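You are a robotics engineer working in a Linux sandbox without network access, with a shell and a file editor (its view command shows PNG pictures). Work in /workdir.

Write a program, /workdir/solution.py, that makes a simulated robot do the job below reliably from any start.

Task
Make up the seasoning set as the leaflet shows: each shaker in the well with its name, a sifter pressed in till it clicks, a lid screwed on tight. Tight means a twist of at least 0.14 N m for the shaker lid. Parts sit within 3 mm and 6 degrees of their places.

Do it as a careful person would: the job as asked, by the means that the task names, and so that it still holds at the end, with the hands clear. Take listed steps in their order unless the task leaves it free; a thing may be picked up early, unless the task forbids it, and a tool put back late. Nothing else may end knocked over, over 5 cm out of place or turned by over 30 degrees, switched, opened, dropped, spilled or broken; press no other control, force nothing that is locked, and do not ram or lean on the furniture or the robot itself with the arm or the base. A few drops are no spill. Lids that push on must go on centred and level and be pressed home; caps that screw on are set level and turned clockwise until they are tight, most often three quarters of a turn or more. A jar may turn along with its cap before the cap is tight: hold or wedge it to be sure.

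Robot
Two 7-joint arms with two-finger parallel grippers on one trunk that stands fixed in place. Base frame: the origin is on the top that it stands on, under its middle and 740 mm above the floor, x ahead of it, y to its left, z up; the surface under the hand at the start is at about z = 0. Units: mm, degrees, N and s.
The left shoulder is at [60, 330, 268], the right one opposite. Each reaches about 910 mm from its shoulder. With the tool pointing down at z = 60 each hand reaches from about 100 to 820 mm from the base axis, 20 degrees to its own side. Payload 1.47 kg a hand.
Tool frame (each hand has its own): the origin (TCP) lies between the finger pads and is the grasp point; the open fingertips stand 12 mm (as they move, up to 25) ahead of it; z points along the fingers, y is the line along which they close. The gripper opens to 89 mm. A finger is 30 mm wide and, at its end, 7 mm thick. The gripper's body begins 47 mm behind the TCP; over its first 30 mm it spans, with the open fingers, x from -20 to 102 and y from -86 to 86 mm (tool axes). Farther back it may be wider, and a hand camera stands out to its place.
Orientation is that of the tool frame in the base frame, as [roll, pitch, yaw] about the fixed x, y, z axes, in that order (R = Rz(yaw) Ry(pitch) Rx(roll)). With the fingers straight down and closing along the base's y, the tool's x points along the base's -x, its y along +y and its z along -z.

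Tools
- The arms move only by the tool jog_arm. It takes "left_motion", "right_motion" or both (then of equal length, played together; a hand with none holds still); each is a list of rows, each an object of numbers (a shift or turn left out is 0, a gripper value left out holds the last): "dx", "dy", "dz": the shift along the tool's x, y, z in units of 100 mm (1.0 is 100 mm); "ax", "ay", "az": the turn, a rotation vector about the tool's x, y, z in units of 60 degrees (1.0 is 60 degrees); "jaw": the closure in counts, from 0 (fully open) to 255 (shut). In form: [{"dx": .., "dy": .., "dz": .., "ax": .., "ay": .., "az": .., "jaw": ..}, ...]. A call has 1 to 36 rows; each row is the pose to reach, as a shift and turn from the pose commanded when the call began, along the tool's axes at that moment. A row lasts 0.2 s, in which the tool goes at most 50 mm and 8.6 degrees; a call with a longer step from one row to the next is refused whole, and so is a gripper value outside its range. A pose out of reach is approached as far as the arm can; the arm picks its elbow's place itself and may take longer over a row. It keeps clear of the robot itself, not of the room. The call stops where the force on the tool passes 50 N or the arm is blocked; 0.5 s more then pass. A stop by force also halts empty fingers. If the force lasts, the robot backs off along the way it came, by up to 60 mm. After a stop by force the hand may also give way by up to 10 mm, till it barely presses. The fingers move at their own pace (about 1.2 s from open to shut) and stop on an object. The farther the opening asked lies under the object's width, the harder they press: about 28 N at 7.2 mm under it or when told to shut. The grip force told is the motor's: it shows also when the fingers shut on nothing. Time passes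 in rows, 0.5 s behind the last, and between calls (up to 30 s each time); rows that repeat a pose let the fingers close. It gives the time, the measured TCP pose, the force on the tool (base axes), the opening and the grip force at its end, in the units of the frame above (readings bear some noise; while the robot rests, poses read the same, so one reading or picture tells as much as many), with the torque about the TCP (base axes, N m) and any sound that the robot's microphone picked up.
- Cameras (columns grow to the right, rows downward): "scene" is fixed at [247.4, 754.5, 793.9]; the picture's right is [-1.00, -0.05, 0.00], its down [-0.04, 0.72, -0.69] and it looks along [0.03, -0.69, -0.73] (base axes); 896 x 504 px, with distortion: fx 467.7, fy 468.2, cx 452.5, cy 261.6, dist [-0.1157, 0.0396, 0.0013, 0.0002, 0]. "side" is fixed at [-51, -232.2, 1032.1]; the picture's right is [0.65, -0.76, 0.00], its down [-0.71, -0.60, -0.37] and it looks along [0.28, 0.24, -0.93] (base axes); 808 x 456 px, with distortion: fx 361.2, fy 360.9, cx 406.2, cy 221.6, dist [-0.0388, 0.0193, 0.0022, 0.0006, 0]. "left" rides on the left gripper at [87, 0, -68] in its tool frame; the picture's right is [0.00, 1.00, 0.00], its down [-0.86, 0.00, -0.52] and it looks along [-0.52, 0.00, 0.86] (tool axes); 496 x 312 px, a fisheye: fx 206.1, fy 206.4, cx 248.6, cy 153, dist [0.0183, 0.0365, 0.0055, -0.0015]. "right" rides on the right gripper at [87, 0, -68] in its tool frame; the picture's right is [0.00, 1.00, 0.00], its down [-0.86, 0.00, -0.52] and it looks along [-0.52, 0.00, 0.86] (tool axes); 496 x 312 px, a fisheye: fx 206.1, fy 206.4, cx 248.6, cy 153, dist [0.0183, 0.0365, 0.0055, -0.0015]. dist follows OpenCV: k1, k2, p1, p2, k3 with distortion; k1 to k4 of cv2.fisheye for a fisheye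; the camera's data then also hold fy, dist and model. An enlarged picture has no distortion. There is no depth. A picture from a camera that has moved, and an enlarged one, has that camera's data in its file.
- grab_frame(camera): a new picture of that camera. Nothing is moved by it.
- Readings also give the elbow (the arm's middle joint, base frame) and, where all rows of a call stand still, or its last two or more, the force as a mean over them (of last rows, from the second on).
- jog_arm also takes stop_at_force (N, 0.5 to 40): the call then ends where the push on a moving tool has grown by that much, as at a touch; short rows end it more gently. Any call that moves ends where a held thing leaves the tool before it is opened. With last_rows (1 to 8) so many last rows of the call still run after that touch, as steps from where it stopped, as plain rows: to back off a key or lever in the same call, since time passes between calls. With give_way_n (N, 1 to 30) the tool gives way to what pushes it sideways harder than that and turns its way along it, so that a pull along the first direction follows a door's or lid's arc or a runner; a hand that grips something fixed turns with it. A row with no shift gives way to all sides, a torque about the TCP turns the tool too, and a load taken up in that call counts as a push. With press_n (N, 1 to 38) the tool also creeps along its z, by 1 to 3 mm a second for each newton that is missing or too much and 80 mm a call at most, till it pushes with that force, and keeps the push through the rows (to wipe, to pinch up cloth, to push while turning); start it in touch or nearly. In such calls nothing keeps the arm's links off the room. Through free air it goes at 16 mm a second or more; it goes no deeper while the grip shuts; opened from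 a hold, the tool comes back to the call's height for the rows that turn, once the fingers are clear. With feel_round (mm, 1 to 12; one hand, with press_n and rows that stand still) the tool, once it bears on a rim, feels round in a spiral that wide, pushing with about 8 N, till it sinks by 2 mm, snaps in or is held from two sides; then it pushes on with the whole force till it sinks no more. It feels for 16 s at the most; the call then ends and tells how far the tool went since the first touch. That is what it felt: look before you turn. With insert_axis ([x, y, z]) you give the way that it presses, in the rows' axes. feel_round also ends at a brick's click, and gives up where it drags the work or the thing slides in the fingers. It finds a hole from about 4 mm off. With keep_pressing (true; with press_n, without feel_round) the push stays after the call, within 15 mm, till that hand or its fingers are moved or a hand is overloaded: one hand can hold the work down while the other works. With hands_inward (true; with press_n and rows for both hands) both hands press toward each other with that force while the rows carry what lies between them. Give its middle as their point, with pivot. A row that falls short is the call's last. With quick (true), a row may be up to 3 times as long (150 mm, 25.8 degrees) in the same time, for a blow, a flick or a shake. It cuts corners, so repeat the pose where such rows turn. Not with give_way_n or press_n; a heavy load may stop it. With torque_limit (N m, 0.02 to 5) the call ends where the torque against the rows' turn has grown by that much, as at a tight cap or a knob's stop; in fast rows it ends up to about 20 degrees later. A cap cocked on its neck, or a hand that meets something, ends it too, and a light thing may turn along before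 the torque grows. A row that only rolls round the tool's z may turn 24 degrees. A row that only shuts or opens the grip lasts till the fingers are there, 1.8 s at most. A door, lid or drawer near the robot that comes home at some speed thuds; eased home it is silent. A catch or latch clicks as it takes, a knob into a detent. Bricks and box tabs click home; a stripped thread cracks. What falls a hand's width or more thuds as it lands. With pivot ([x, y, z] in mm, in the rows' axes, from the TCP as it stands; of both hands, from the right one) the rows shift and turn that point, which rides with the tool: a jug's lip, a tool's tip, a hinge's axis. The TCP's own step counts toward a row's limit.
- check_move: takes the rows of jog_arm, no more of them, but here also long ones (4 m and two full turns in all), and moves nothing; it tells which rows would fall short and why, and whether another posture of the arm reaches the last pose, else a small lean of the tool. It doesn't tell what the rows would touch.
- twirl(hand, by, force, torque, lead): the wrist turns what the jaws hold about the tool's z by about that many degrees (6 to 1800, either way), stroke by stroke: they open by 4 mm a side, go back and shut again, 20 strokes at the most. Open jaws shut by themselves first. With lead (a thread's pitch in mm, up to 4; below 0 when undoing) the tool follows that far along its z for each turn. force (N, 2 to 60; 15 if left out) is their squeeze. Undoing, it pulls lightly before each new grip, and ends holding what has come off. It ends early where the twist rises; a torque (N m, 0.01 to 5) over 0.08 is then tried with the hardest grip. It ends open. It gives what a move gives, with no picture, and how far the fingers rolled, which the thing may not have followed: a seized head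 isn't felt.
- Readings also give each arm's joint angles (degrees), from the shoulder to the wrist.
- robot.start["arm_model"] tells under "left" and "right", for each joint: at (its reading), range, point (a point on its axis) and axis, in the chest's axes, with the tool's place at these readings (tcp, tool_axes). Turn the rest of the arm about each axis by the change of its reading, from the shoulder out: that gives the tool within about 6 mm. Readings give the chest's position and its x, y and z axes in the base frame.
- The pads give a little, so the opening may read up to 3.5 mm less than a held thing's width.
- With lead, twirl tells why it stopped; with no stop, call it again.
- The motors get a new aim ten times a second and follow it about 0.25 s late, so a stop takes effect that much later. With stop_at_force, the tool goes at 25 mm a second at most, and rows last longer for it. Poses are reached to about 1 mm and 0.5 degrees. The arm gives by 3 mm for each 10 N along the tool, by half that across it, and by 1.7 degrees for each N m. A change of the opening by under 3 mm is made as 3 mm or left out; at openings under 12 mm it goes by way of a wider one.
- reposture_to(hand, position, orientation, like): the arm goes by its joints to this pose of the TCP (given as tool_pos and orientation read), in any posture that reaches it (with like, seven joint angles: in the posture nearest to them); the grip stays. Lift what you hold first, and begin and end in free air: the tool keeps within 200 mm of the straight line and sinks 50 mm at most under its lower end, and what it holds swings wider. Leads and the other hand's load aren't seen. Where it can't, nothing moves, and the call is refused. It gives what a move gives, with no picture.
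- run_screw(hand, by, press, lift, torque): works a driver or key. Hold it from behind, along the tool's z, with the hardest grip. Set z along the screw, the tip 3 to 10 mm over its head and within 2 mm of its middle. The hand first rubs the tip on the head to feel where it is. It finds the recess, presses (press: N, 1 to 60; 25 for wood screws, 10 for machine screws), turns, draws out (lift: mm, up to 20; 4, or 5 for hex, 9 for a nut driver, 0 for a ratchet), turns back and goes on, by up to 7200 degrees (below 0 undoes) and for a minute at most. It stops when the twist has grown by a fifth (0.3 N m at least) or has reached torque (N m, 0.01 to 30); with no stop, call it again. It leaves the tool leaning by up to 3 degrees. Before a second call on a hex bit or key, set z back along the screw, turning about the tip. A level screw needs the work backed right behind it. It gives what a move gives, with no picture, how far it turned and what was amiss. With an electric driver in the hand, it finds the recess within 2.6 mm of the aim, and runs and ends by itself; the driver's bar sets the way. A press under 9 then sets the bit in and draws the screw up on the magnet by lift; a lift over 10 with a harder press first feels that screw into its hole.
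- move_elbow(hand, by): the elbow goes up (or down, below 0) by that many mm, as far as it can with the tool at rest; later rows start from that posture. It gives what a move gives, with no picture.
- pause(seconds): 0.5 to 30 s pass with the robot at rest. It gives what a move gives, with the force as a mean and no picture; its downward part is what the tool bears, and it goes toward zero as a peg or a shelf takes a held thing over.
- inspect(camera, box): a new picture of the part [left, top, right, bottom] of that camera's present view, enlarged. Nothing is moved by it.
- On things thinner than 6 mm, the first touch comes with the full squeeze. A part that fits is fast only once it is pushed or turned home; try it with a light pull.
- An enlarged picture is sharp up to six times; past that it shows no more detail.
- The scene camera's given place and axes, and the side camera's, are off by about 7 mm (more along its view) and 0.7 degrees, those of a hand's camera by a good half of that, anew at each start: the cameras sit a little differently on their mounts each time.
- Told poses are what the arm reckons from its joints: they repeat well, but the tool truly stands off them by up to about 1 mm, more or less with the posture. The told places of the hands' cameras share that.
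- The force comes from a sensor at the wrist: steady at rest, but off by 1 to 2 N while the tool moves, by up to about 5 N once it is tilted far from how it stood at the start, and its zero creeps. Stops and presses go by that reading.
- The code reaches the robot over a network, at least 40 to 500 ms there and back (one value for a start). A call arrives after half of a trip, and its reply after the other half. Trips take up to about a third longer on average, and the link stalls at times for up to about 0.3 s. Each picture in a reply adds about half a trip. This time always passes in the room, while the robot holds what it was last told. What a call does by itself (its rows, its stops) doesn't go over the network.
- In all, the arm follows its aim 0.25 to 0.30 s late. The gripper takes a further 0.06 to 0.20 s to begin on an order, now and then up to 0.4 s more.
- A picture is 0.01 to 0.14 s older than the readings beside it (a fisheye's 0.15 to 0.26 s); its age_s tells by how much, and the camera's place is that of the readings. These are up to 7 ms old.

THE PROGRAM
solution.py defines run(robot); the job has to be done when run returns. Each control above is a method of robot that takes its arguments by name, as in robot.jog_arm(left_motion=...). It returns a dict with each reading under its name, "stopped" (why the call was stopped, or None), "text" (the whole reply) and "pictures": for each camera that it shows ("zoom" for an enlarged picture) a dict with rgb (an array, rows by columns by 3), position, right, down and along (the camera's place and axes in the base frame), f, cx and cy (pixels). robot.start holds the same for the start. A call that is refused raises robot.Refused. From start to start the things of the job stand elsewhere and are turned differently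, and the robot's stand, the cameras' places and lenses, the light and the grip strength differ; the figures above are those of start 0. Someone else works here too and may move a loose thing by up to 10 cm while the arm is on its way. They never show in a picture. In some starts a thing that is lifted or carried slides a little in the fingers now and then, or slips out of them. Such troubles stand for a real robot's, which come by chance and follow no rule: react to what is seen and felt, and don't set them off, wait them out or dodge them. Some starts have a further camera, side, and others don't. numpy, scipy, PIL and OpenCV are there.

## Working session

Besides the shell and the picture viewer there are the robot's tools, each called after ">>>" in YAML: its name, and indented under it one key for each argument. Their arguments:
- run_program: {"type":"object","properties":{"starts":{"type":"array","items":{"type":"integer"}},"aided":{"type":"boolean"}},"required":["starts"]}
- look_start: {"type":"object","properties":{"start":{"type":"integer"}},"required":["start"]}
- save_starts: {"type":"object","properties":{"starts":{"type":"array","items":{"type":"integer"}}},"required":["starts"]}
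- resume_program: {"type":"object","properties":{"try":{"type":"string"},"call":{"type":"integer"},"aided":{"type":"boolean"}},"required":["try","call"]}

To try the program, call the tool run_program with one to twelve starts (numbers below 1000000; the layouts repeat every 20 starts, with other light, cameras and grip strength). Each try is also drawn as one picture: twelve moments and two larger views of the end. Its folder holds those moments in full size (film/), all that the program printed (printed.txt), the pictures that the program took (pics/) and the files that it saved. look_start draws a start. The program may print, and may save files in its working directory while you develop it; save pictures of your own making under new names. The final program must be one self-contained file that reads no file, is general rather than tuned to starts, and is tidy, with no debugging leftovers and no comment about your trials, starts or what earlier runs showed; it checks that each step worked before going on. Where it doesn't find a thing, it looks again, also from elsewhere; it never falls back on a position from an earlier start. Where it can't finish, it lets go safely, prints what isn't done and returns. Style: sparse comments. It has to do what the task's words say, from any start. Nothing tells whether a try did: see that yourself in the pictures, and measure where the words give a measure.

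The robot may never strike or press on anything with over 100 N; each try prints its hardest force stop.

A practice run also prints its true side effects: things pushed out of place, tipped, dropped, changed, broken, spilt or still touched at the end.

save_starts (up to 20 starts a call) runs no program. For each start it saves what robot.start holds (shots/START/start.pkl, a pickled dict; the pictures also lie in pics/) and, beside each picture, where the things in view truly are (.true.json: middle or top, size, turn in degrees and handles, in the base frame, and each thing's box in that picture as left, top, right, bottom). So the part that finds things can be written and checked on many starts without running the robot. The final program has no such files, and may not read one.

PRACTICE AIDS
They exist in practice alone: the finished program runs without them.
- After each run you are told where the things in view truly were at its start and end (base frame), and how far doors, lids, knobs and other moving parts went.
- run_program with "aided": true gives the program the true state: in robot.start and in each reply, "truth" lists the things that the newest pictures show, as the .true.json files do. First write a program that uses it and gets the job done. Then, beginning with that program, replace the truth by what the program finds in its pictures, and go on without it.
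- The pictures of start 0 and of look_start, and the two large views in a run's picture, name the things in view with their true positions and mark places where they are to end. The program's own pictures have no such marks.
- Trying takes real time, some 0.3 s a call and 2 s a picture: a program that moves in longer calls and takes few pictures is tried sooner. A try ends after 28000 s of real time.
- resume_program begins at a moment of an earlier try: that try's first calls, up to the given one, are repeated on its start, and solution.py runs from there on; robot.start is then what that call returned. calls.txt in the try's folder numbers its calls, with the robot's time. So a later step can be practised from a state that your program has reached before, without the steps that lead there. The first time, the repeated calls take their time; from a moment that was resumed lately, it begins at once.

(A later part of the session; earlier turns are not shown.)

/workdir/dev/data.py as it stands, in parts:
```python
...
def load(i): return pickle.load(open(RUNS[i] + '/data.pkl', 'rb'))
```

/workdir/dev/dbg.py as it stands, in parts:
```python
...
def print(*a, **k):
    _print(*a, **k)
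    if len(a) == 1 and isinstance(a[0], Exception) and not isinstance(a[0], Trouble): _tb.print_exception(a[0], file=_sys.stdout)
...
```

```bash
cd /workdir; ls runs | tail -20; cat runs/019_start1*/printed.txt | cut -c1-230 | head -230
```

```text
009_start119
010_start108
011_start108
012_start3
013_start0
013_start13
013_start3
014_start3
015_start3
016_start3
017_start0
017_start13
017_start14
017_start3
018_start16
018_start2
018_start8
018_start9
019_start1
019_start5
#110 t130 cpu43.4 survey: {'garlic': 0, 'paprika': 1, 'basil': 2, 'pepper': 3} [-2.7 -0.4 -4.2  0.  -0.2  0.2] [-1.5  4.1  5.8 -0.4 -0.2 -0.3]
  block [259.9 155.1  15. ] tilt 0.0 yaw -97.1 s0.00 m0.94
  leaflet [501.9 159.  132.3] tilt 27.0 yaw -89.7 s1.09 m0.45
  shaker board [256.9 432.1   5. ] tilt 0.0 yaw 2.8 s2.01 m0.45
  lid board [ 274.1 -164.7    5. ] tilt 0.0 yaw 0.1 s1.95 m0.53
  shaker [276.4 480.2  46.2] tilt 0.2 yaw 4.7 s1.83 m0.67
  shaker [277.4 358.1  46.3] tilt 0.1 yaw 16.2 s1.64 m0.63
  shaker [341.4 501.5  45.8] tilt 0.2 yaw 67.2 s1.30 m0.57
  shaker [397.6 395.4  21.7] tilt 90.2 yaw -159.9 s1.23 m0.66
  sifter [  41.3 -216.4    5.6] tilt 1.3 yaw 37.1 s1.14 m0.75
  sifter [201.7 -92.5  15.2] tilt 1.0 yaw 30.3 s1.11 m0.70
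  sifter [ 297.9 -103.6   15.5] tilt 0.7 yaw 24.9 s1.10 m0.68
  sifter [ 274.  -164.7   15.5] tilt 0.8 yaw 30.0 s1.09 m0.68
  lid [ 371.1 -191.9   19.6] tilt 1.2 yaw -5.9 s0.96 m0.69
  lid [ 302.9 -263.9   19.3] tilt 1.5 yaw -6.5 s0.79 m0.55
  lid [ 205.5 -260.9   19.2] tilt 1.2 yaw -5.5 s0.74 m0.54
  lid [375.7 -54.3  15.6] tilt 20.3 yaw 36.9 s0.70 m0.51
  doubts 
#122 t176 cpu0.9 examine: left pepper [277.6 357.8  46.6] tilt 0.0 yaw 16.3 s0.00 m0.87 | truth pepper shaker d=[ 0.6 -1.2  0.6] tilt 0 yaw 16.0
#131 t190 cpu0.0 take: left p [277.3 357.6  67.7] head 16 slant 0 w 42.0 seen m0.88 load [ 0.3 -0.  21.4] lean [0. 0.]
#137 t197 cpu0.4 gauge_load: load [ 0.2  0.9 26.6] lean [-0.1  0.1] | truth pepper shaker d=[ 0.6 -0.5  0.9] tilt 0 yaw -7.0
#138 t197 cpu0.1 gauge_seat: pepper [259.6  40.9  46. ] head -7
   felt down to [259.7  40.7  63.1] short of goal [ 0.1 -0.1 20.1] F [-0.3, -0.4, -0.9]  | truth pepper shaker d=[ 0.7 -0.3  0.1] tilt 0 yaw -7.0
#144 t207 cpu0.0 done: pepper shaker
#154 t220 cpu0.8 examine: left paprika [275.9 479.9  46.1] tilt 0.0 yaw 4.5 s0.00 m0.91 | truth paprika shaker d=[-0.1 -1.1  0.1] tilt 0 yaw 95.0
#162 t234 cpu0.0 take: left p [276.1 479.9  68.2] head 4 slant 0 w 42.0 seen m0.89 load [-0.  -0.  22.1] lean [0. 0.]
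#169 t244 cpu0.3 gauge_load: load [-1.4 -0.3 21.1] lean [ 0.  -0.1] | truth paprika shaker d=[ 0.2 -0.   0.8] tilt 0 yaw -97.0
#170 t244 cpu0.1 gauge_seat: paprika [277.8 190.   46. ] head 173
   felt down to [277.9 190.5  47.1] short of goal [0.1 0.4 4.2] F [0.3, -0.8, 0.0]  | truth paprika shaker d=[ 0.9 -0.5  1.1] tilt 0 yaw -97.0
#177 t256 cpu0.0 done: paprika shaker
#186 t268 cpu0.9 examine: left garlic [340.9 501.3  46.3] tilt 0.0 yaw 66.5 s0.00 m0.86 | truth garlic shaker d=[-0.1 -0.7  0.3] tilt 0 yaw -113.0
#194 t284 cpu0.0 take: left p [341.4 501.8  67.9] head 67 slant 0 w 42.0 seen m0.87 load [-0.4 -0.  21.5] lean [0. 0.]
DROP shaker [299.9 293.3 118.9] 0.22360670692763843
   !! _drop/grip jog_arm the garlic has slipped out of the fingers
the garlic has slipped out of the fingers
#205 t299 cpu2.1 seek: shaker swept False
  shaker [301.  292.7  66. ] tilt 0.2 yaw 74.6 s0.63 m0.51 | truth garlic shaker d=[-0.  -1.3  0. ] tilt 0 yaw -105.0
  shaker [163.3 352.8  45. ] tilt 173.1 yaw 101.1 s0.41 m0.40 | truth garlic shaker d=[-137.7   58.8  -21. ] tilt 0 yaw -105.0
  shaker [393.9 363.8  33.5] tilt 164.5 yaw -99.0 s0.36 m0.35 | truth basil shaker d=[ -3.1 -32.2  12.5] tilt 90 yaw -76.0
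the shaker is not where it was thought to be
the shaker is not where it was thought to be
#240 t353 cpu0.9 examine: left basil [397.5 395.5  21.5] tilt 90.0 yaw -78.0 s1.16 m0.98 | truth basil shaker d=[ 0.5 -0.5  0.5] tilt 90 yaw -76.0
the basil has been moved
the shaker is not where it was thought to be
#257 t378 cpu1.8 seek: shaker swept False
  shaker [474.8 449.6  21.4] tilt 90.2 yaw 140.3 s0.98 m0.84 | truth basil shaker d=[-0.2 -0.4  0.4] tilt 90 yaw -76.0
  shaker [300.3 293.2  66.2] tilt 0.2 yaw 74.1 s0.84 m0.61 | truth garlic shaker d=[-0.7 -0.8  0.2] tilt 0 yaw -105.0
#265 t392 cpu0.9 examine: left basil [474.1 449.2  21. ] tilt 90.4 yaw -149.6 s1.01 m0.84 | truth basil shaker d=[-0.9 -0.8  0. ] tilt 90 yaw -76.0
#272 t404 cpu0.0 take: left p [478.9 450.3  31.9] head 14 slant 20 w 42.0 seen m0.98 load [-8.7 -0.   8.3] lean [ -0. 110.]
#282 t423 cpu0.2 put_down: basil [424.5 464.4  21. ] tilt 90.0 yaw 90.0 s0.00 m0.00 slant 20
#332 t478 cpu12.4 seek: shaker swept True
  shaker [301.2 293.   66.4] tilt 0.2 yaw -14.9 s1.13 m0.53 | truth garlic shaker d=[ 0.2 -1.   0.4] tilt 0 yaw -105.0
#344 t506 cpu1.1 examine: left garlic [300.8 292.8  66.6] tilt 0.0 yaw 74.5 s0.00 m0.84 | truth garlic shaker d=[-0.2 -1.2  0.6] tilt 0 yaw -105.0
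#353 t523 cpu0.0 take: left p [301.5 292.5  88.9] head 75 slant 0 w 42.0 seen m0.77 load [ 0.2 -0.  22.3] lean [0. 0.]
#359 t534 cpu0.4 gauge_load: load [-0.1 -0.6 22. ] lean [-0.2 -0.1] | truth garlic shaker d=[ 0.9 -0.3  1. ] tilt 0 yaw -7.0
#360 t534 cpu0.1 gauge_seat: garlic [286.9 264.3  46. ] head 173
   felt down to [286.9 264.1  46.9] short of goal [-0.  -0.2  3.9] F [-0.7, -0.5, 1.1]  | truth garlic shaker d=[ 0.9 -0.9  0.9] tilt 0 yaw -7.0
#370 t550 cpu0.0 done: garlic shaker
#380 t563 cpu1.1 examine: left basil [425.4 463.2  21.7] tilt 90.0 yaw 16.5 s1.18 m0.94 | truth basil shaker d=[ 0.4 -0.8  0.7] tilt 90 yaw 180.0
#392 t583 cpu0.0 take: left p [425.6 458.5  32.8] head -90 slant 20 w 42.0 seen m0.73 load [-0.9  0.  11.9] lean [ 0. 70.]
#403 t600 cpu0.5 put_down: basil [424.8 464.8  36. ] tilt 0.0 yaw -90.0 s0.00 m0.00 slant 68
#413 t613 cpu0.9 examine: left basil [425.3 464.1  36.5] tilt 0.0 yaw 0.1 s0.00 m0.92 | truth basil shaker d=[ 0.3 -0.9  0.5] tilt 0 yaw -180.0
#420 t626 cpu0.0 take: left p [425.7 463.7  59.1] head 0 slant 0 w 42.0 seen m0.91 load [-0.5 -0.  22.6] lean [0. 0.]
#428 t636 cpu0.2 gauge_load: load [-1.4 -0.6 22.1] lean [ 0.1 -0.4] | truth basil shaker d=[ 0.6 -0.3  0.8] tilt 0 yaw -7.0
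#429 t636 cpu0.1 gauge_seat: basil [268.5 115.5  46. ] head 173
   felt down to [268.4 116.   46.8] short of goal [-0.1  0.5  3.8] F [-0.9, -0.2, 1.6]  | truth basil shaker d=[ 0.4 -0.   0.8] tilt 0 yaw -7.0
#434 t646 cpu0.0 done: basil shaker
   !! _flip/fetch/examine/look_round/look/go/travel reposture_to reposture_to was refused: it found no way there; nothing moved
#447 t670 cpu5.1 examine: left sifter [  43.5 -217.2    5.8] tilt 0.0 yaw 37.5 s0.00 m0.89 | truth sifter d=[ 1.5 -0.2 -0.2] tilt 0 yaw -22.0
there is no pose for it
#456 t684 cpu1.6 examine: left sifter [203.5 -93.4  16. ] tilt 0.0 yaw 29.9 s0.00 m0.85 | truth sifter d=[ 0.5 -0.4  0. ] tilt 0 yaw 90.0
#464 t696 cpu0.0 take: left p [203.5 -93.8  39.6] head 30 slant 0 w 33.6 seen m0.89 load [ 0.3 -0.  23.3] lean [0. 0.]
#472 t709 cpu0.4 gauge_load: load [-0.1 -0.6 23.1] lean [ 0.  -0.1] | truth sifter d=[ 0.5 -0.7  0.9] tilt 0 yaw -112.0
#473 t709 cpu0.1 gauge_seat: garlic [286.6 264.3  80.5] head -172
   felt down to [286.9 264.7  83. ] short of goal [0.2 0.4 5.5] F [-0.8, -0.8, 1.3]  | truth sifter d=[ 0.9 -0.3  1. ] tilt 0 yaw -112.0
   #486 insert/press_sifter jog_arm [288.1 263.8 110. ] w 0.0  ['heard: snap']
the garlic sifter did not click
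the sifter is not where it was thought to be
#505 t758 cpu6.0 seek: sifter swept False
  lid [249.5 273.2  57. ] tilt 118.8 yaw 178.5 s0.64 m0.40 | truth shaker lid d=[-127.5  328.2   41. ] tilt 20 yaw 34.0
  sifter [222.4 113.2  46.8] tilt 121.0 yaw -13.0 s0.63 m0.40 | truth sifter d=[ -64.6 -151.8  -34.2] tilt 0 yaw -112.0
  lid [329.  272.3  50.7] tilt 96.7 yaw -13.0 s0.58 m0.37 | truth shaker lid d=[-48.  327.3  34.7] tilt 20 yaw 34.0
the sifter is not where it was thought to be
the lid is not where it was thought to be
the lid is not where it was thought to be
#588 t870 cpu50.9 seek: sifter swept True
  lid [ 541.8 -433.9   24.2] tilt 149.1 yaw 11.6 s0.52 m0.42 | truth shaker lid d=[ 237.8 -169.9    4.2] tilt 0 yaw -179.0
  lid [ 556.1 -415.3   14.8] tilt 25.3 yaw -37.8 s0.46 m0.34 | truth shaker lid d=[ 184.1 -223.3   -5.2] tilt 0 yaw 44.0
  lid [442.7 155.9  25.6] tilt 81.9 yaw -176.9 s0.41 m0.32 | truth shaker lid d=[ 65.7 210.9   9.6] tilt 20 yaw 34.0
  lid [453.   49.2  23.7] tilt 64.5 yaw -30.7 s0.40 m0.32 | truth shaker lid d=[ 76.  104.2   7.7] tilt 20 yaw 34.0
  lid [239.5 224.6  60.3] tilt 76.2 yaw -155.0 s0.40 m0.52 | truth shaker lid d=[-137.5  279.6   44.3] tilt 20 yaw 34.0
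#597 t912 cpu2.0 examine: right lid [ 558.  -427.4   23. ] tilt 105.6 yaw -14.0 s0.88 m0.67 | truth shaker lid d=[ 186.  -235.4    3. ] tilt 0 yaw 44.0
what might have been a sifter is a lid
#603 t920 cpu2.5 examine: right lid [ 558.1 -430.1   21.2] tilt 79.9 yaw -58.2 s0.78 m0.72 | truth shaker lid d=[ 186.1 -238.1    1.2] tilt 0 yaw 44.0
what might have been a sifter is a lid
the lid is not where it was thought to be
the lid is not where it was thought to be
the lid is not where it was thought to be
#662 t1017 cpu1.8 examine: left sifter [ 275.8 -165.3   16.2] tilt 0.0 yaw 29.9 s0.00 m0.88 | truth sifter d=[ 0.8 -0.3  0.2] tilt 0 yaw 90.0
#671 t1036 cpu0.0 take: left p [ 276.1 -165.8   40.1] head 30 slant 0 w 33.6 seen m0.91 load [ 0.1 -0.  23.6] lean [0. 0.]
#678 t1047 cpu0.4 gauge_load: load [-0.8 -0.5 23.6] lean [0.2 0.2] | truth sifter d=[ 0.8 -0.1  1. ] tilt 0 yaw -112.0
the place for the garlic sifter was not where it had been
#690 t1064 cpu0.4 gauge_load: load [-0.5 -0.4 23.4] lean [0.3 0.2] | truth sifter d=[-0.  -0.6  1.5] tilt 0 yaw -112.0
the place for the garlic sifter was not where it had been
#702 t1080 cpu0.4 gauge_load: load [-0.7 -1.  23.9] lean [0.2 0.2] | truth sifter d=[ 1.  -0.8  0.9] tilt 0 yaw -126.0
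the place for the garlic sifter was not where it had been
#714 t1096 cpu0.4 gauge_load: load [-0.8 -0.6 23.8] lean [0.  0.1] | truth sifter d=[ 0.6 -0.8  1.3] tilt 0 yaw -142.0
#715 t1096 cpu0.1 gauge_seat: paprika [278.  190.3  80.5] head 172
   felt down to [279.  191.   87.3] short of goal [ 0.7 -0.4  9.8] F [-1.5, -1.3, 0.8]  | truth sifter d=[ 1.  -0.   1.3] tilt 0 yaw -143.0
the sifter did not go in
#737 t1131 cpu0.3 put_down: sifter [394.8 450.1   5.5] tilt 0.0 yaw -164.2 s0.00 m0.00 slant 0
#788 t1186 cpu48.6 seek: sifter swept True
  lid [282.7 230.3  54.4] tilt 82.8 yaw 30.7 s0.77 m0.66 | truth shaker lid d=[-94.3 285.3  38.4] tilt 20 yaw 34.0
  lid [593.  -28.8  15.5] tilt 148.6 yaw 41.7 s0.41 m0.24 | truth shaker lid d=[216.   26.2  -0.5] tilt 20 yaw 34.0
  lid [441.7 104.   19.4] tilt 89.0 yaw -91.6 s0.40 m0.33 | truth shaker lid d=[ 64.7 159.    3.4] tilt 20 yaw 34.0
  lid [292.4  81.7  53.8] tilt 90.4 yaw -101.3 s0.39 m0.30 | truth shaker lid d=[-84.6 136.7  37.8] tilt 20 yaw 34.0
  lid [301.8 290.8  47.2] tilt 88.8 yaw -176.9 s0.38 m0.27 | truth shaker lid d=[-75.2 345.8  31.2] tilt 20 yaw 34.0
the lid is not where it was thought to be
the lid is not where it was thought to be
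the lid is not where it was thought to be
the lid is not where it was thought to be
the lid is not where it was thought to be
#855 t1317 cpu1.3 examine: left sifter [ 299.8 -104.4   16.5] tilt 0.0 yaw 25.0 s0.00 m0.86 | truth sifter d=[ 0.8 -0.4  0.5] tilt 0 yaw 85.0
#862 t1329 cpu0.0 take: left p [ 300.2 -103.9   40.1] head 25 slant 0 w 33.6 seen m0.91 load [-0.3  0.  23.4] lean [0. 0.]
#870 t1338 cpu0.5 gauge_load: load [-0.3  0.7 23.3] lean [ 0.2 -0.1] | truth sifter d=[ 0.4 -0.6  1.2] tilt 0 yaw 68.0
#871 t1338 cpu0.1 gauge_seat: paprika [278.  190.1  80.5] head 8
   felt down to [278.7 189.8  87.1] short of goal [ 0.6 -0.3  9.6] F [-2.3, -0.5, 1.1]  | truth sifter d=[ 0.7 -0.2  1.1] tilt 0 yaw 68.0
the sifter did not go in
#882 t1356 cpu0.3 gauge_load: load [-1.4 -0.9 26.1] lean [-0.1 -0.4] | truth sifter d=[ 0.9 -0.5  0.9] tilt 0 yaw -83.0
#883 t1356 cpu0.1 gauge_seat: paprika [278.  190.2  80.5] head -157
   felt down to [277.7 190.4  86.5] short of goal [-0.2  0.1  9. ] F [-1.6, -0.7, 1.2]  | truth sifter d=[ 0.7 -0.6  0.5] tilt 0 yaw -83.0
   #900 insert/press_sifter jog_arm [279.5 189.7 110.2] w 0.0  ['heard: snap']
#900 t1379 cpu0.0 done: paprika sifter
#951 t1434 cpu45.2 seek: sifter swept True
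  lid [ 569.8 -400.9   31.4] tilt 86.4 yaw -154.3 s0.53 m0.42 | truth shaker lid d=[ 197.8 -208.9   11.4] tilt 0 yaw 44.0
  lid [219.1 116.8  48.6] tilt 98.8 yaw 28.3 s0.39 m0.26 | truth shaker lid d=[-157.9  171.8   32.6] tilt 20 yaw 34.0
  lid [255.4 300.5  49.8] tilt 18.0 yaw -52.6 s0.39 m0.32 | truth shaker lid d=[-121.6  355.5   33.8] tilt 20 yaw 34.0
  lid [ 602.8 -400.8   21.6] tilt 25.2 yaw 47.3 s0.38 m0.30 | truth shaker lid d=[ 230.8 -208.8    1.6] tilt 0 yaw 44.0
  lid [451.9  22.3  24.5] tilt 68.1 yaw -45.4 s0.36 m0.30 | truth shaker lid d=[74.9 77.3  8.5] tilt 20 yaw 34.0
the lid is not where it was thought to be
the lid is not where it was thought to be
the lid is not where it was thought to be
the lid is not where it was thought to be
the lid is not where it was thought to be
#1016 t1566 cpu1.3 examine: left sifter [394.9 450.3   6.4] tilt 0.0 yaw 15.7 s0.00 m0.86 | truth sifter d=[-0.1 -0.7  0.4] tilt 0 yaw -164.0
#1024 t1580 cpu0.0 take: left p [394.8 450.   31. ] head 16 slant 0 w 33.6 seen m0.92 load [ 0.2 -0.  24.4] lean [0. 0.]
#1032 t1590 cpu0.3 gauge_load: load [ 0.4  1.  24.2] lean [0.1 0.1] | truth sifter d=[ 0.1 -0.7  0.9] tilt 0 yaw 173.0
#1033 t1590 cpu0.1 gauge_seat: basil [268.1 115.5  80.5] head -7
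   felt down to [268.3 115.1  82.9] short of goal [ 0.2 -0.4  5.4] F [-2.2, -0.5, 1.1]  | truth sifter d=[ 0.3 -0.9  0.9] tilt 0 yaw 173.0
   #1044 insert/press_sifter jog_arm [269.5 114.4 110.1] w 0.0  ['heard: snap']
#1044 t1606 cpu0.0 done: basil sifter
#1095 t1660 cpu43.6 seek: sifter swept True
  lid [ 588.1 -451.1   16.2] tilt 155.4 yaw -84.5 s0.67 m0.36 | truth shaker lid d=[ 216.1 -259.1   -3.8] tilt 0 yaw 44.0
  lid [453.  150.5  23.7] tilt 67.9 yaw -7.2 s0.47 m0.37 | truth shaker lid d=[ 76.  205.5   7.7] tilt 20 yaw 34.0
  sifter [227.9 113.5  45.3] tilt 110.9 yaw -76.7 s0.45 m0.30 | truth sifter d=[-40.1  -2.5 -35.7] tilt 0 yaw 172.0
  lid [ 600.1 -408.9   32. ] tilt 49.5 yaw -62.1 s0.43 m0.30 | truth shaker lid d=[ 228.1 -216.9   12. ] tilt 0 yaw 44.0
  lid [453.   69.3  23.2] tilt 65.5 yaw -14.4 s0.41 m0.32 | truth shaker lid d=[ 76.  124.3   7.2] tilt 20 yaw 34.0
the sifter is not where it was thought to be
#1112 t1713 cpu2.4 examine: right lid [ 593.8 -465.    24.2] tilt 42.3 yaw 44.1 s0.75 m0.64 | truth shaker lid d=[ 221.8 -273.     4.2] tilt 0 yaw 44.0
what might have been a sifter is a lid
the lid is not where it was thought to be
the lid is not where it was thought to be
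the lid is not where it was thought to be
   #1164 fetch/examine/look_round/look/go/travel reposture_to [ 150.1 -233.5  340.8] w 88.8 stopped (right hand): the arm was blocked (forearm on something outside); the commanded pose is now the measured one ['the right forearm l
   !! fetch/examine/look_round/look/go/travel reposture_to reposture_to was refused: it found no way there; nothing moved
   #1168 fetch/examine/look_round/look/go/travel reposture_to [ 114.3 -213.   348. ] w 88.8 stopped (right hand): the arm was blocked (forearm on something outside); the commanded pose is now the measured one ['the right forearm l
   !! fetch/examine/look_round/look/go/travel reposture_to reposture_to was refused: it found no way there; nothing moved
   !! fetch/examine/look_round/look/go/travel reposture_to reposture_to was refused: it found no way there; nothing moved
   #1175 fetch/examine/look_round/look/go/travel reposture_to [  73.5 -180.1  375.1] w 88.8 stopped (right hand): the arm was blocked (forearm on something outside); the commanded pose is now the measured one ['the right forearm l
   #1176 fetch/examine/look_round/look/go/travel/rest pause [  73.3 -180.2  374.7] w 88.8  ['the right forearm leant on something, up to 19 N']
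   !! fetch/examine/look_round/look/go/travel reposture_to reposture_to was refused: it found no way there; nothing moved
   #1178 fetch/examine/look_round/look/go/travel reposture_to [ 108.  -181.4  255.6] w 88.8  ['the right forearm leant on something, up to 20 N']
   !! fetch/examine/look_round/look/go/travel reposture_to reposture_to was refused: it found no way there; nothing moved
   !! fetch/examine/look_round/look/go/travel reposture_to reposture_to was refused: it found no way there; nothing moved
   #1189 fetch/examine/look_round/look/go/travel reposture_to [  60.9 -198.5  336.3] w 88.8 stopped (right hand): the arm was blocked (forearm on something outside); the commanded pose is now the measured one ['the right forearm l
   #1191 fetch/examine/look_round/look/go/travel reposture_to [  67.8 -197.   338.7] w 88.8 stopped (right hand): the arm was blocked (forearm on something outside); the commanded pose is now the measured one ['the right forearm l
#1196 t1845 cpu4.8 examine: right sifter [  41.3 -216.5    6.3] tilt 0.0 yaw 37.5 s0.00 m0.89 | truth sifter d=[-0.7  0.5  0.3] tilt 0 yaw -22.0
   !! fetch/go/travel reposture_to reposture_to was refused: it found no way there; nothing moved
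   !! fetch/go/travel reposture_to reposture_to was refused: it found no way there; nothing moved
#1209 t1870 cpu0.0 take: right p [  49.5 -204.7   27.3] head -127 slant 60 w 32.3 seen m0.92 load [-11.2  -0.   22.3] lean [ 0. 60.]
   !! put_down/go/travel reposture_to reposture_to was refused: it found no way there; nothing moved
   !! put_down/go/travel reposture_to reposture_to was refused: it found no way there; nothing moved
   !! put_down/go/travel reposture_to reposture_to was refused: it found no way there; nothing moved
   !! put_down/go/travel reposture_to reposture_to was refused: it found no way there; nothing moved
#1230 t1899 cpu3.0 put_down: sifter [200.3 -90.3  15.5] tilt 0.0 yaw -75.0 s0.00 m0.00 slant 60
#1285 t1963 cpu46.9 seek: sifter swept True
  lid [584.  -37.5  18.3] tilt 27.2 yaw 57.6 s0.45 m0.30 | truth shaker lid d=[207.   17.5   2.3] tilt 20 yaw 34.0
  lid [228.9 127.6  51.3] tilt 97.1 yaw -51.6 s0.43 m0.30 | truth shaker lid d=[-148.1  182.6   35.3] tilt 20 yaw 34.0
  lid [442.3 137.1  23.8] tilt 87.2 yaw 157.6 s0.40 m0.32 | truth shaker lid d=[ 65.3 192.1   7.8] tilt 20 yaw 34.0
  lid [455.9  70.7  22.4] tilt 57.9 yaw -36.2 s0.38 m0.30 | truth shaker lid d=[ 78.9 125.7   6.4] tilt 20 yaw 34.0
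  lid [441.5 103.2  26. ] tilt 84.4 yaw 150.3 s0.37 m0.31 | truth shaker lid d=[ 64.5 158.2  10. ] tilt 20 yaw 34.0
the lid is not where it was thought to be
the lid is not where it was thought to be
the lid is not where it was thought to be
the lid is not where it was thought to be
the lid is not where it was thought to be
#1352 t2099 cpu1.6 examine: left sifter [200.9 -90.1  16.4] tilt 0.0 yaw 44.7 s0.00 m0.90 | truth sifter d=[ 0.9 -0.1  0.4] tilt 0 yaw -135.0
#1359 t2111 cpu0.0 take: left p [200.5 -89.9  40.2] head 45 slant 0 w 33.6 seen m0.90 load [-0.3  0.  23.5] lean [0. 0.]
DROP sifter [235.2 -27.4 107.8] 0.14142132033507324
   !! _drop/grip jog_arm the sifter has slipped out of the fingers
the sifter has slipped out of the fingers
#1369 t2126 cpu5.2 seek: sifter swept False
  sifter [235.  -28.3   5.3] tilt 0.9 yaw 20.9 s1.24 m0.77 | truth sifter d=[ 1.  -0.3 -0.7] tilt 0 yaw -159.0
  lid [ 107.1 -168.7   18. ] tilt 125.2 yaw -159.4 s0.68 m0.71 | truth shaker lid d=[-99.9  92.3  -2. ] tilt 0 yaw -29.0
  lid [305.  150.5  55.6] tilt 31.7 yaw -112.8 s0.59 m0.44 | truth shaker lid d=[-72.  205.5  39.6] tilt 20 yaw 34.0
#1375 t2139 cpu1.6 examine: left sifter [235.1 -28.5   6.4] tilt 0.0 yaw -39.2 s0.00 m0.91 | truth sifter d=[ 1.1 -0.5  0.4] tilt 0 yaw -159.0
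#1382 t2153 cpu0.0 take: left p [234.9 -28.6  30.6] head -84 slant 0 w 32.3 seen m0.90 load [-0.1  0.  24. ] lean [0. 0.]
#1388 t2160 cpu0.4 gauge_load: load [-0.4  0.6 24.2] lean [-0.4  0.2] | truth sifter d=[ 0.3 -0.   0.4] tilt 0 yaw -83.0
#1389 t2160 cpu0.1 gauge_seat: pepper [259.7  40.6  80.5] head -7
   felt down to [259.3  40.3  86.7] short of goal [-0.5 -0.4  9.2] F [-1.4, -0.4, 1.0]  | truth sifter d=[0.3 0.3 0.7] tilt 0 yaw -83.0
   #1403 insert/press_sifter jog_arm [260.4  39.7 110. ] w 0.0  ['heard: snap']
#1403 t2182 cpu0.0 done: pepper sifter
#1455 t2237 cpu47.0 seek: sifter swept True
  lid [225.6 118.1  49.3] tilt 100.3 yaw -24.7 s0.51 m0.33 | truth shaker lid d=[-151.4  173.1   33.3] tilt 20 yaw 34.0
  lid [ 601.  -409.7   26.5] tilt 51.0 yaw -106.7 s0.50 m0.42 | truth shaker lid d=[ 229.  -217.7    6.5] tilt 0 yaw 44.0
  lid [450.4  19.6  25.5] tilt 74.1 yaw -35.9 s0.37 m0.32 | truth shaker lid d=[73.4 74.6  9.5] tilt 20 yaw 34.0
  lid [259.1 305.2  44.6] tilt 156.1 yaw -5.3 s0.37 m0.27 | truth shaker lid d=[-117.9  360.2   28.6] tilt 20 yaw 34.0
  lid [252.3 235.6  52. ] tilt 104.2 yaw 0.8 s0.37 m0.26 | truth shaker lid d=[-124.7  290.6   36. ] tilt 20 yaw 34.0
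the lid is not where it was thought to be
the lid is not where it was thought to be
the lid is not where it was thought to be
the lid is not where it was thought to be
the lid is not where it was thought to be
#1570 t2425 cpu51.5 seek: sifter swept True
  sifter [230.5 106.8  46.6] tilt 25.3 yaw 171.1 s0.39 m0.30 | truth sifter d=[-37.5  -9.2 -34.4] tilt 0 yaw 172.0
  lid [255.7 301.   52.4] tilt 155.7 yaw -46.1 s0.36 m0.27 | truth shaker lid d=[-121.3  356.    36.4] tilt 20 yaw 34.0
  lid [300.7 150.9  56.9] tilt 165.5 yaw 167.8 s0.36 m0.24 | truth shaker lid d=[-76.3 205.9  40.9] tilt 20 yaw 34.0
  lid [311.3 223.9  55.7] tilt 153.8 yaw -173.6 s0.35 m0.24 | truth shaker lid d=[-65.7 278.9  39.7] tilt 20 yaw 34.0
the sifter is not where it was thought to be
the lid is not where it was thought to be
```

```bash
cd /workdir; ls runs/019_start1* | head; ls shots | head -30; cat runs/019_start1*/*.txt | grep -n -i "leant\|wall" | head -8 | cut -c1-400; python3 - <<'P'
import json,glob
for i in range(20):
    seen={}
    for f in glob.glob('/workdir/shots/%d/**/*.true.json'%i, recursive=True):
        d=json.load(open(f))
        if i==0 and not seen: print(str(d)[:600])
        for t in (d if isinstance(d,list) else d.get('things',[])):
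            seen.setdefault(t['name'],t)
    print(i,{k:([round(x) for x in v.get('centre',v.get('top'))],v.get('size')) for k,v in seen.items() if not any(s in k for s in ('shaker','sifter','lid'))})
P
```

```text
calls.txt
film
film.png
log.pkl
pics
printed.txt
solution.py
0
1
10
11
12
13
14
15
16
17
18
19
2
3
4
5
6
7
8
9
2268:   #1164 fetch/examine/look_round/look/go/travel reposture_to [ 150.1 -233.5  340.8] w 88.8 stopped (right hand): the arm was blocked (forearm on something outside); the commanded pose is now the measured one ['the right forearm leant on something, up to 307 N']
2270:   #1168 fetch/examine/look_round/look/go/travel reposture_to [ 114.3 -213.   348. ] w 88.8 stopped (right hand): the arm was blocked (forearm on something outside); the commanded pose is now the measured one ['the right forearm leant on something, up to 150 N']
2273:   #1175 fetch/examine/look_round/look/go/travel reposture_to [  73.5 -180.1  375.1] w 88.8 stopped (right hand): the arm was blocked (forearm on something outside); the commanded pose is now the measured one ['the right forearm leant on something, up to 106 N']
2274:   #1176 fetch/examine/look_round/look/go/travel/rest pause [  73.3 -180.2  374.7] w 88.8  ['the right forearm leant on something, up to 19 N']
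2276:   #1178 fetch/examine/look_round/look/go/travel reposture_to [ 108.  -181.4  255.6] w 88.8  ['the right forearm leant on something, up to 20 N']
2279:   #1189 fetch/examine/look_round/look/go/travel reposture_to [  60.9 -198.5  336.3] w 88.8 stopped (right hand): the arm was blocked (forearm on something outside); the commanded pose is now the measured one ['the right forearm leant on something, up to 230 N']
2280:   #1191 fetch/examine/look_round/look/go/travel reposture_to [  67.8 -197.   338.7] w 88.8 stopped (right hand): the arm was blocked (forearm on something outside); the commanded pose is now the measured one ['the right forearm leant on something, up to 47 N']
{'time_s': 0.0, 'things': [{'name': 'seasoning block', 'centre': [307.0, 78.0, 15.0], 'size': [304.0, 96.0, 30.0], 'yaw': -95.0, 'tilt': 0, 'foot_top_z': [0.0, 30.0], 'box': [357, 159, 448, 246]}, {'name': 'garlic shaker', 'centre': [321.0, 443.0, 46.0], 'size': [42.0, 42.0, 72.0], 'yaw': -81.0, 'tilt': 0, 'foot_top_z': [10.0, 82.0], 'box': [311, 118, 331, 142]}, {'name': 'paprika shaker', 'centre': [258.0, 425.0, 46.0], 'size': [42.0, 42.0, 72.0], 'yaw': 78.0, 'tilt': 0, 'foot_top_z': [10.0, 82.0], 'box': [300, 133, 321, 157]}, {'name': 'basil shaker', 'centre': [447.0, 426.0, 21.0], 'size': 
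0 {'seasoning block': ([307, 78, 15], [304.0, 96.0, 30.0]), 'seasoning set leaflet': ([562, 199, 133], [420.0, 193.0, 265.0])}
1 {'seasoning block': ([261, 155, 15], [304.0, 96.0, 30.0]), 'seasoning set leaflet': ([527, 160, 133], [420.0, 193.0, 265.0]), 'basil plant': ([575, -461, 125], [160.0, 160.0, 250.0])}
2 {'seasoning block': ([309, 91, 15], [304.0, 96.0, 30.0]), 'seasoning set leaflet': ([581, 173, 133], [420.0, 193.0, 265.0])}
3 {'seasoning block': ([300, 103, 15], [304.0, 96.0, 30.0]), 'seasoning set leaflet': ([568, 84, 133], [420.0, 193.0, 265.0]), 'basil plant': ([625, -511, 125], [160.0, 160.0, 250.0])}
4 {'seasoning block': ([316, 106, 15], [304.0, 96.0, 30.0]), 'seasoning set leaflet': ([574, 157, 133], [420.0, 193.0, 265.0])}
5 {'seasoning block': ([323, 192, 15], [304.0, 96.0, 30.0]), 'seasoning set leaflet': ([567, 260, 133], [420.0, 193.0, 265.0])}
6 {'seasoning block': ([272, 144, 15], [304.0, 96.0, 30.0]), 'seasoning set leaflet': ([523, 128, 133], [420.0, 193.0, 265.0])}
7 {'seasoning block': ([270, 127, 15], [304.0, 96.0, 30.0]), 'basil plant': ([575, -461, 125], [160.0, 160.0, 250.0]), 'seasoning set leaflet': ([522, 256, 133], [420.0, 193.0, 265.0])}
8 {'seasoning block': ([219, 202, 15], [304.0, 96.0, 30.0]), 'seasoning set leaflet': ([480, 274, 133], [420.0, 193.0, 265.0])}
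9 {'seasoning block': ([264, 136, 15], [304.0, 96.0, 30.0]), 'seasoning set leaflet': ([510, 203, 133], [420.0, 193.0, 265.0]), 'basil plant': ([575, -461, 125], [160.0, 160.0, 250.0])}
10 {'seasoning block': ([299, 193, 15], [304.0, 96.0, 30.0]), 'seasoning set leaflet': ([571, 238, 133], [420.0, 193.0, 265.0])}
11 {'seasoning block': ([299, 97, 15], [304.0, 96.0, 30.0]), 'seasoning set leaflet': ([567, 153, 133], [420.0, 193.0, 265.0])}
12 {'seasoning block': ([319, 53, 15], [304.0, 96.0, 30.0]), 'seasoning set leaflet': ([582, 44, 133], [420.0, 193.0, 265.0])}
13 {'seasoning block': ([259, 155, 15], [304.0, 96.0, 30.0]), 'seasoning set leaflet': ([513, 228, 133], [420.0, 193.0, 265.0]), 'basil plant': ([575, -461, 125], [160.0, 160.0, 250.0])}
14 {'seasoning block': ([312, 105, 15], [304.0, 96.0, 30.0]), 'seasoning set leaflet': ([564, 96, 133], [420.0, 193.0, 265.0]), 'basil plant': ([625, -511, 125], [160.0, 160.0, 250.0])}
15 {'seasoning block': ([305, 90, 15], [304.0, 96.0, 30.0]), 'seasoning set leaflet': ([582, 120, 133], [420.0, 193.0, 265.0]), 'basil plant': ([625, -511, 125], [160.0, 160.0, 250.0])}
16 {'seasoning block': ([314, 195, 15], [304.0, 96.0, 30.0]), 'seasoning set leaflet': ([574, 272, 133], [420.0, 193.0, 265.0])}
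17 {'seasoning block': ([255, 190, 15], [304.0, 96.0, 30.0]), 'seasoning set leaflet': ([511, 276, 133], [420.0, 193.0, 265.0])}
18 {'seasoning block': ([305, 90, 15], [304.0, 96.0, 30.0]), 'seasoning set leaflet': ([575, 171, 133], [420.0, 193.0, 265.0]), 'basil plant': ([625, -511, 125], [160.0, 160.0, 250.0])}
19 {'seasoning block': ([202, 204, 15], [304.0, 96.0, 30.0]), 'seasoning set leaflet': ([482, 212, 133], [420.0, 193.0, 265.0])}
```

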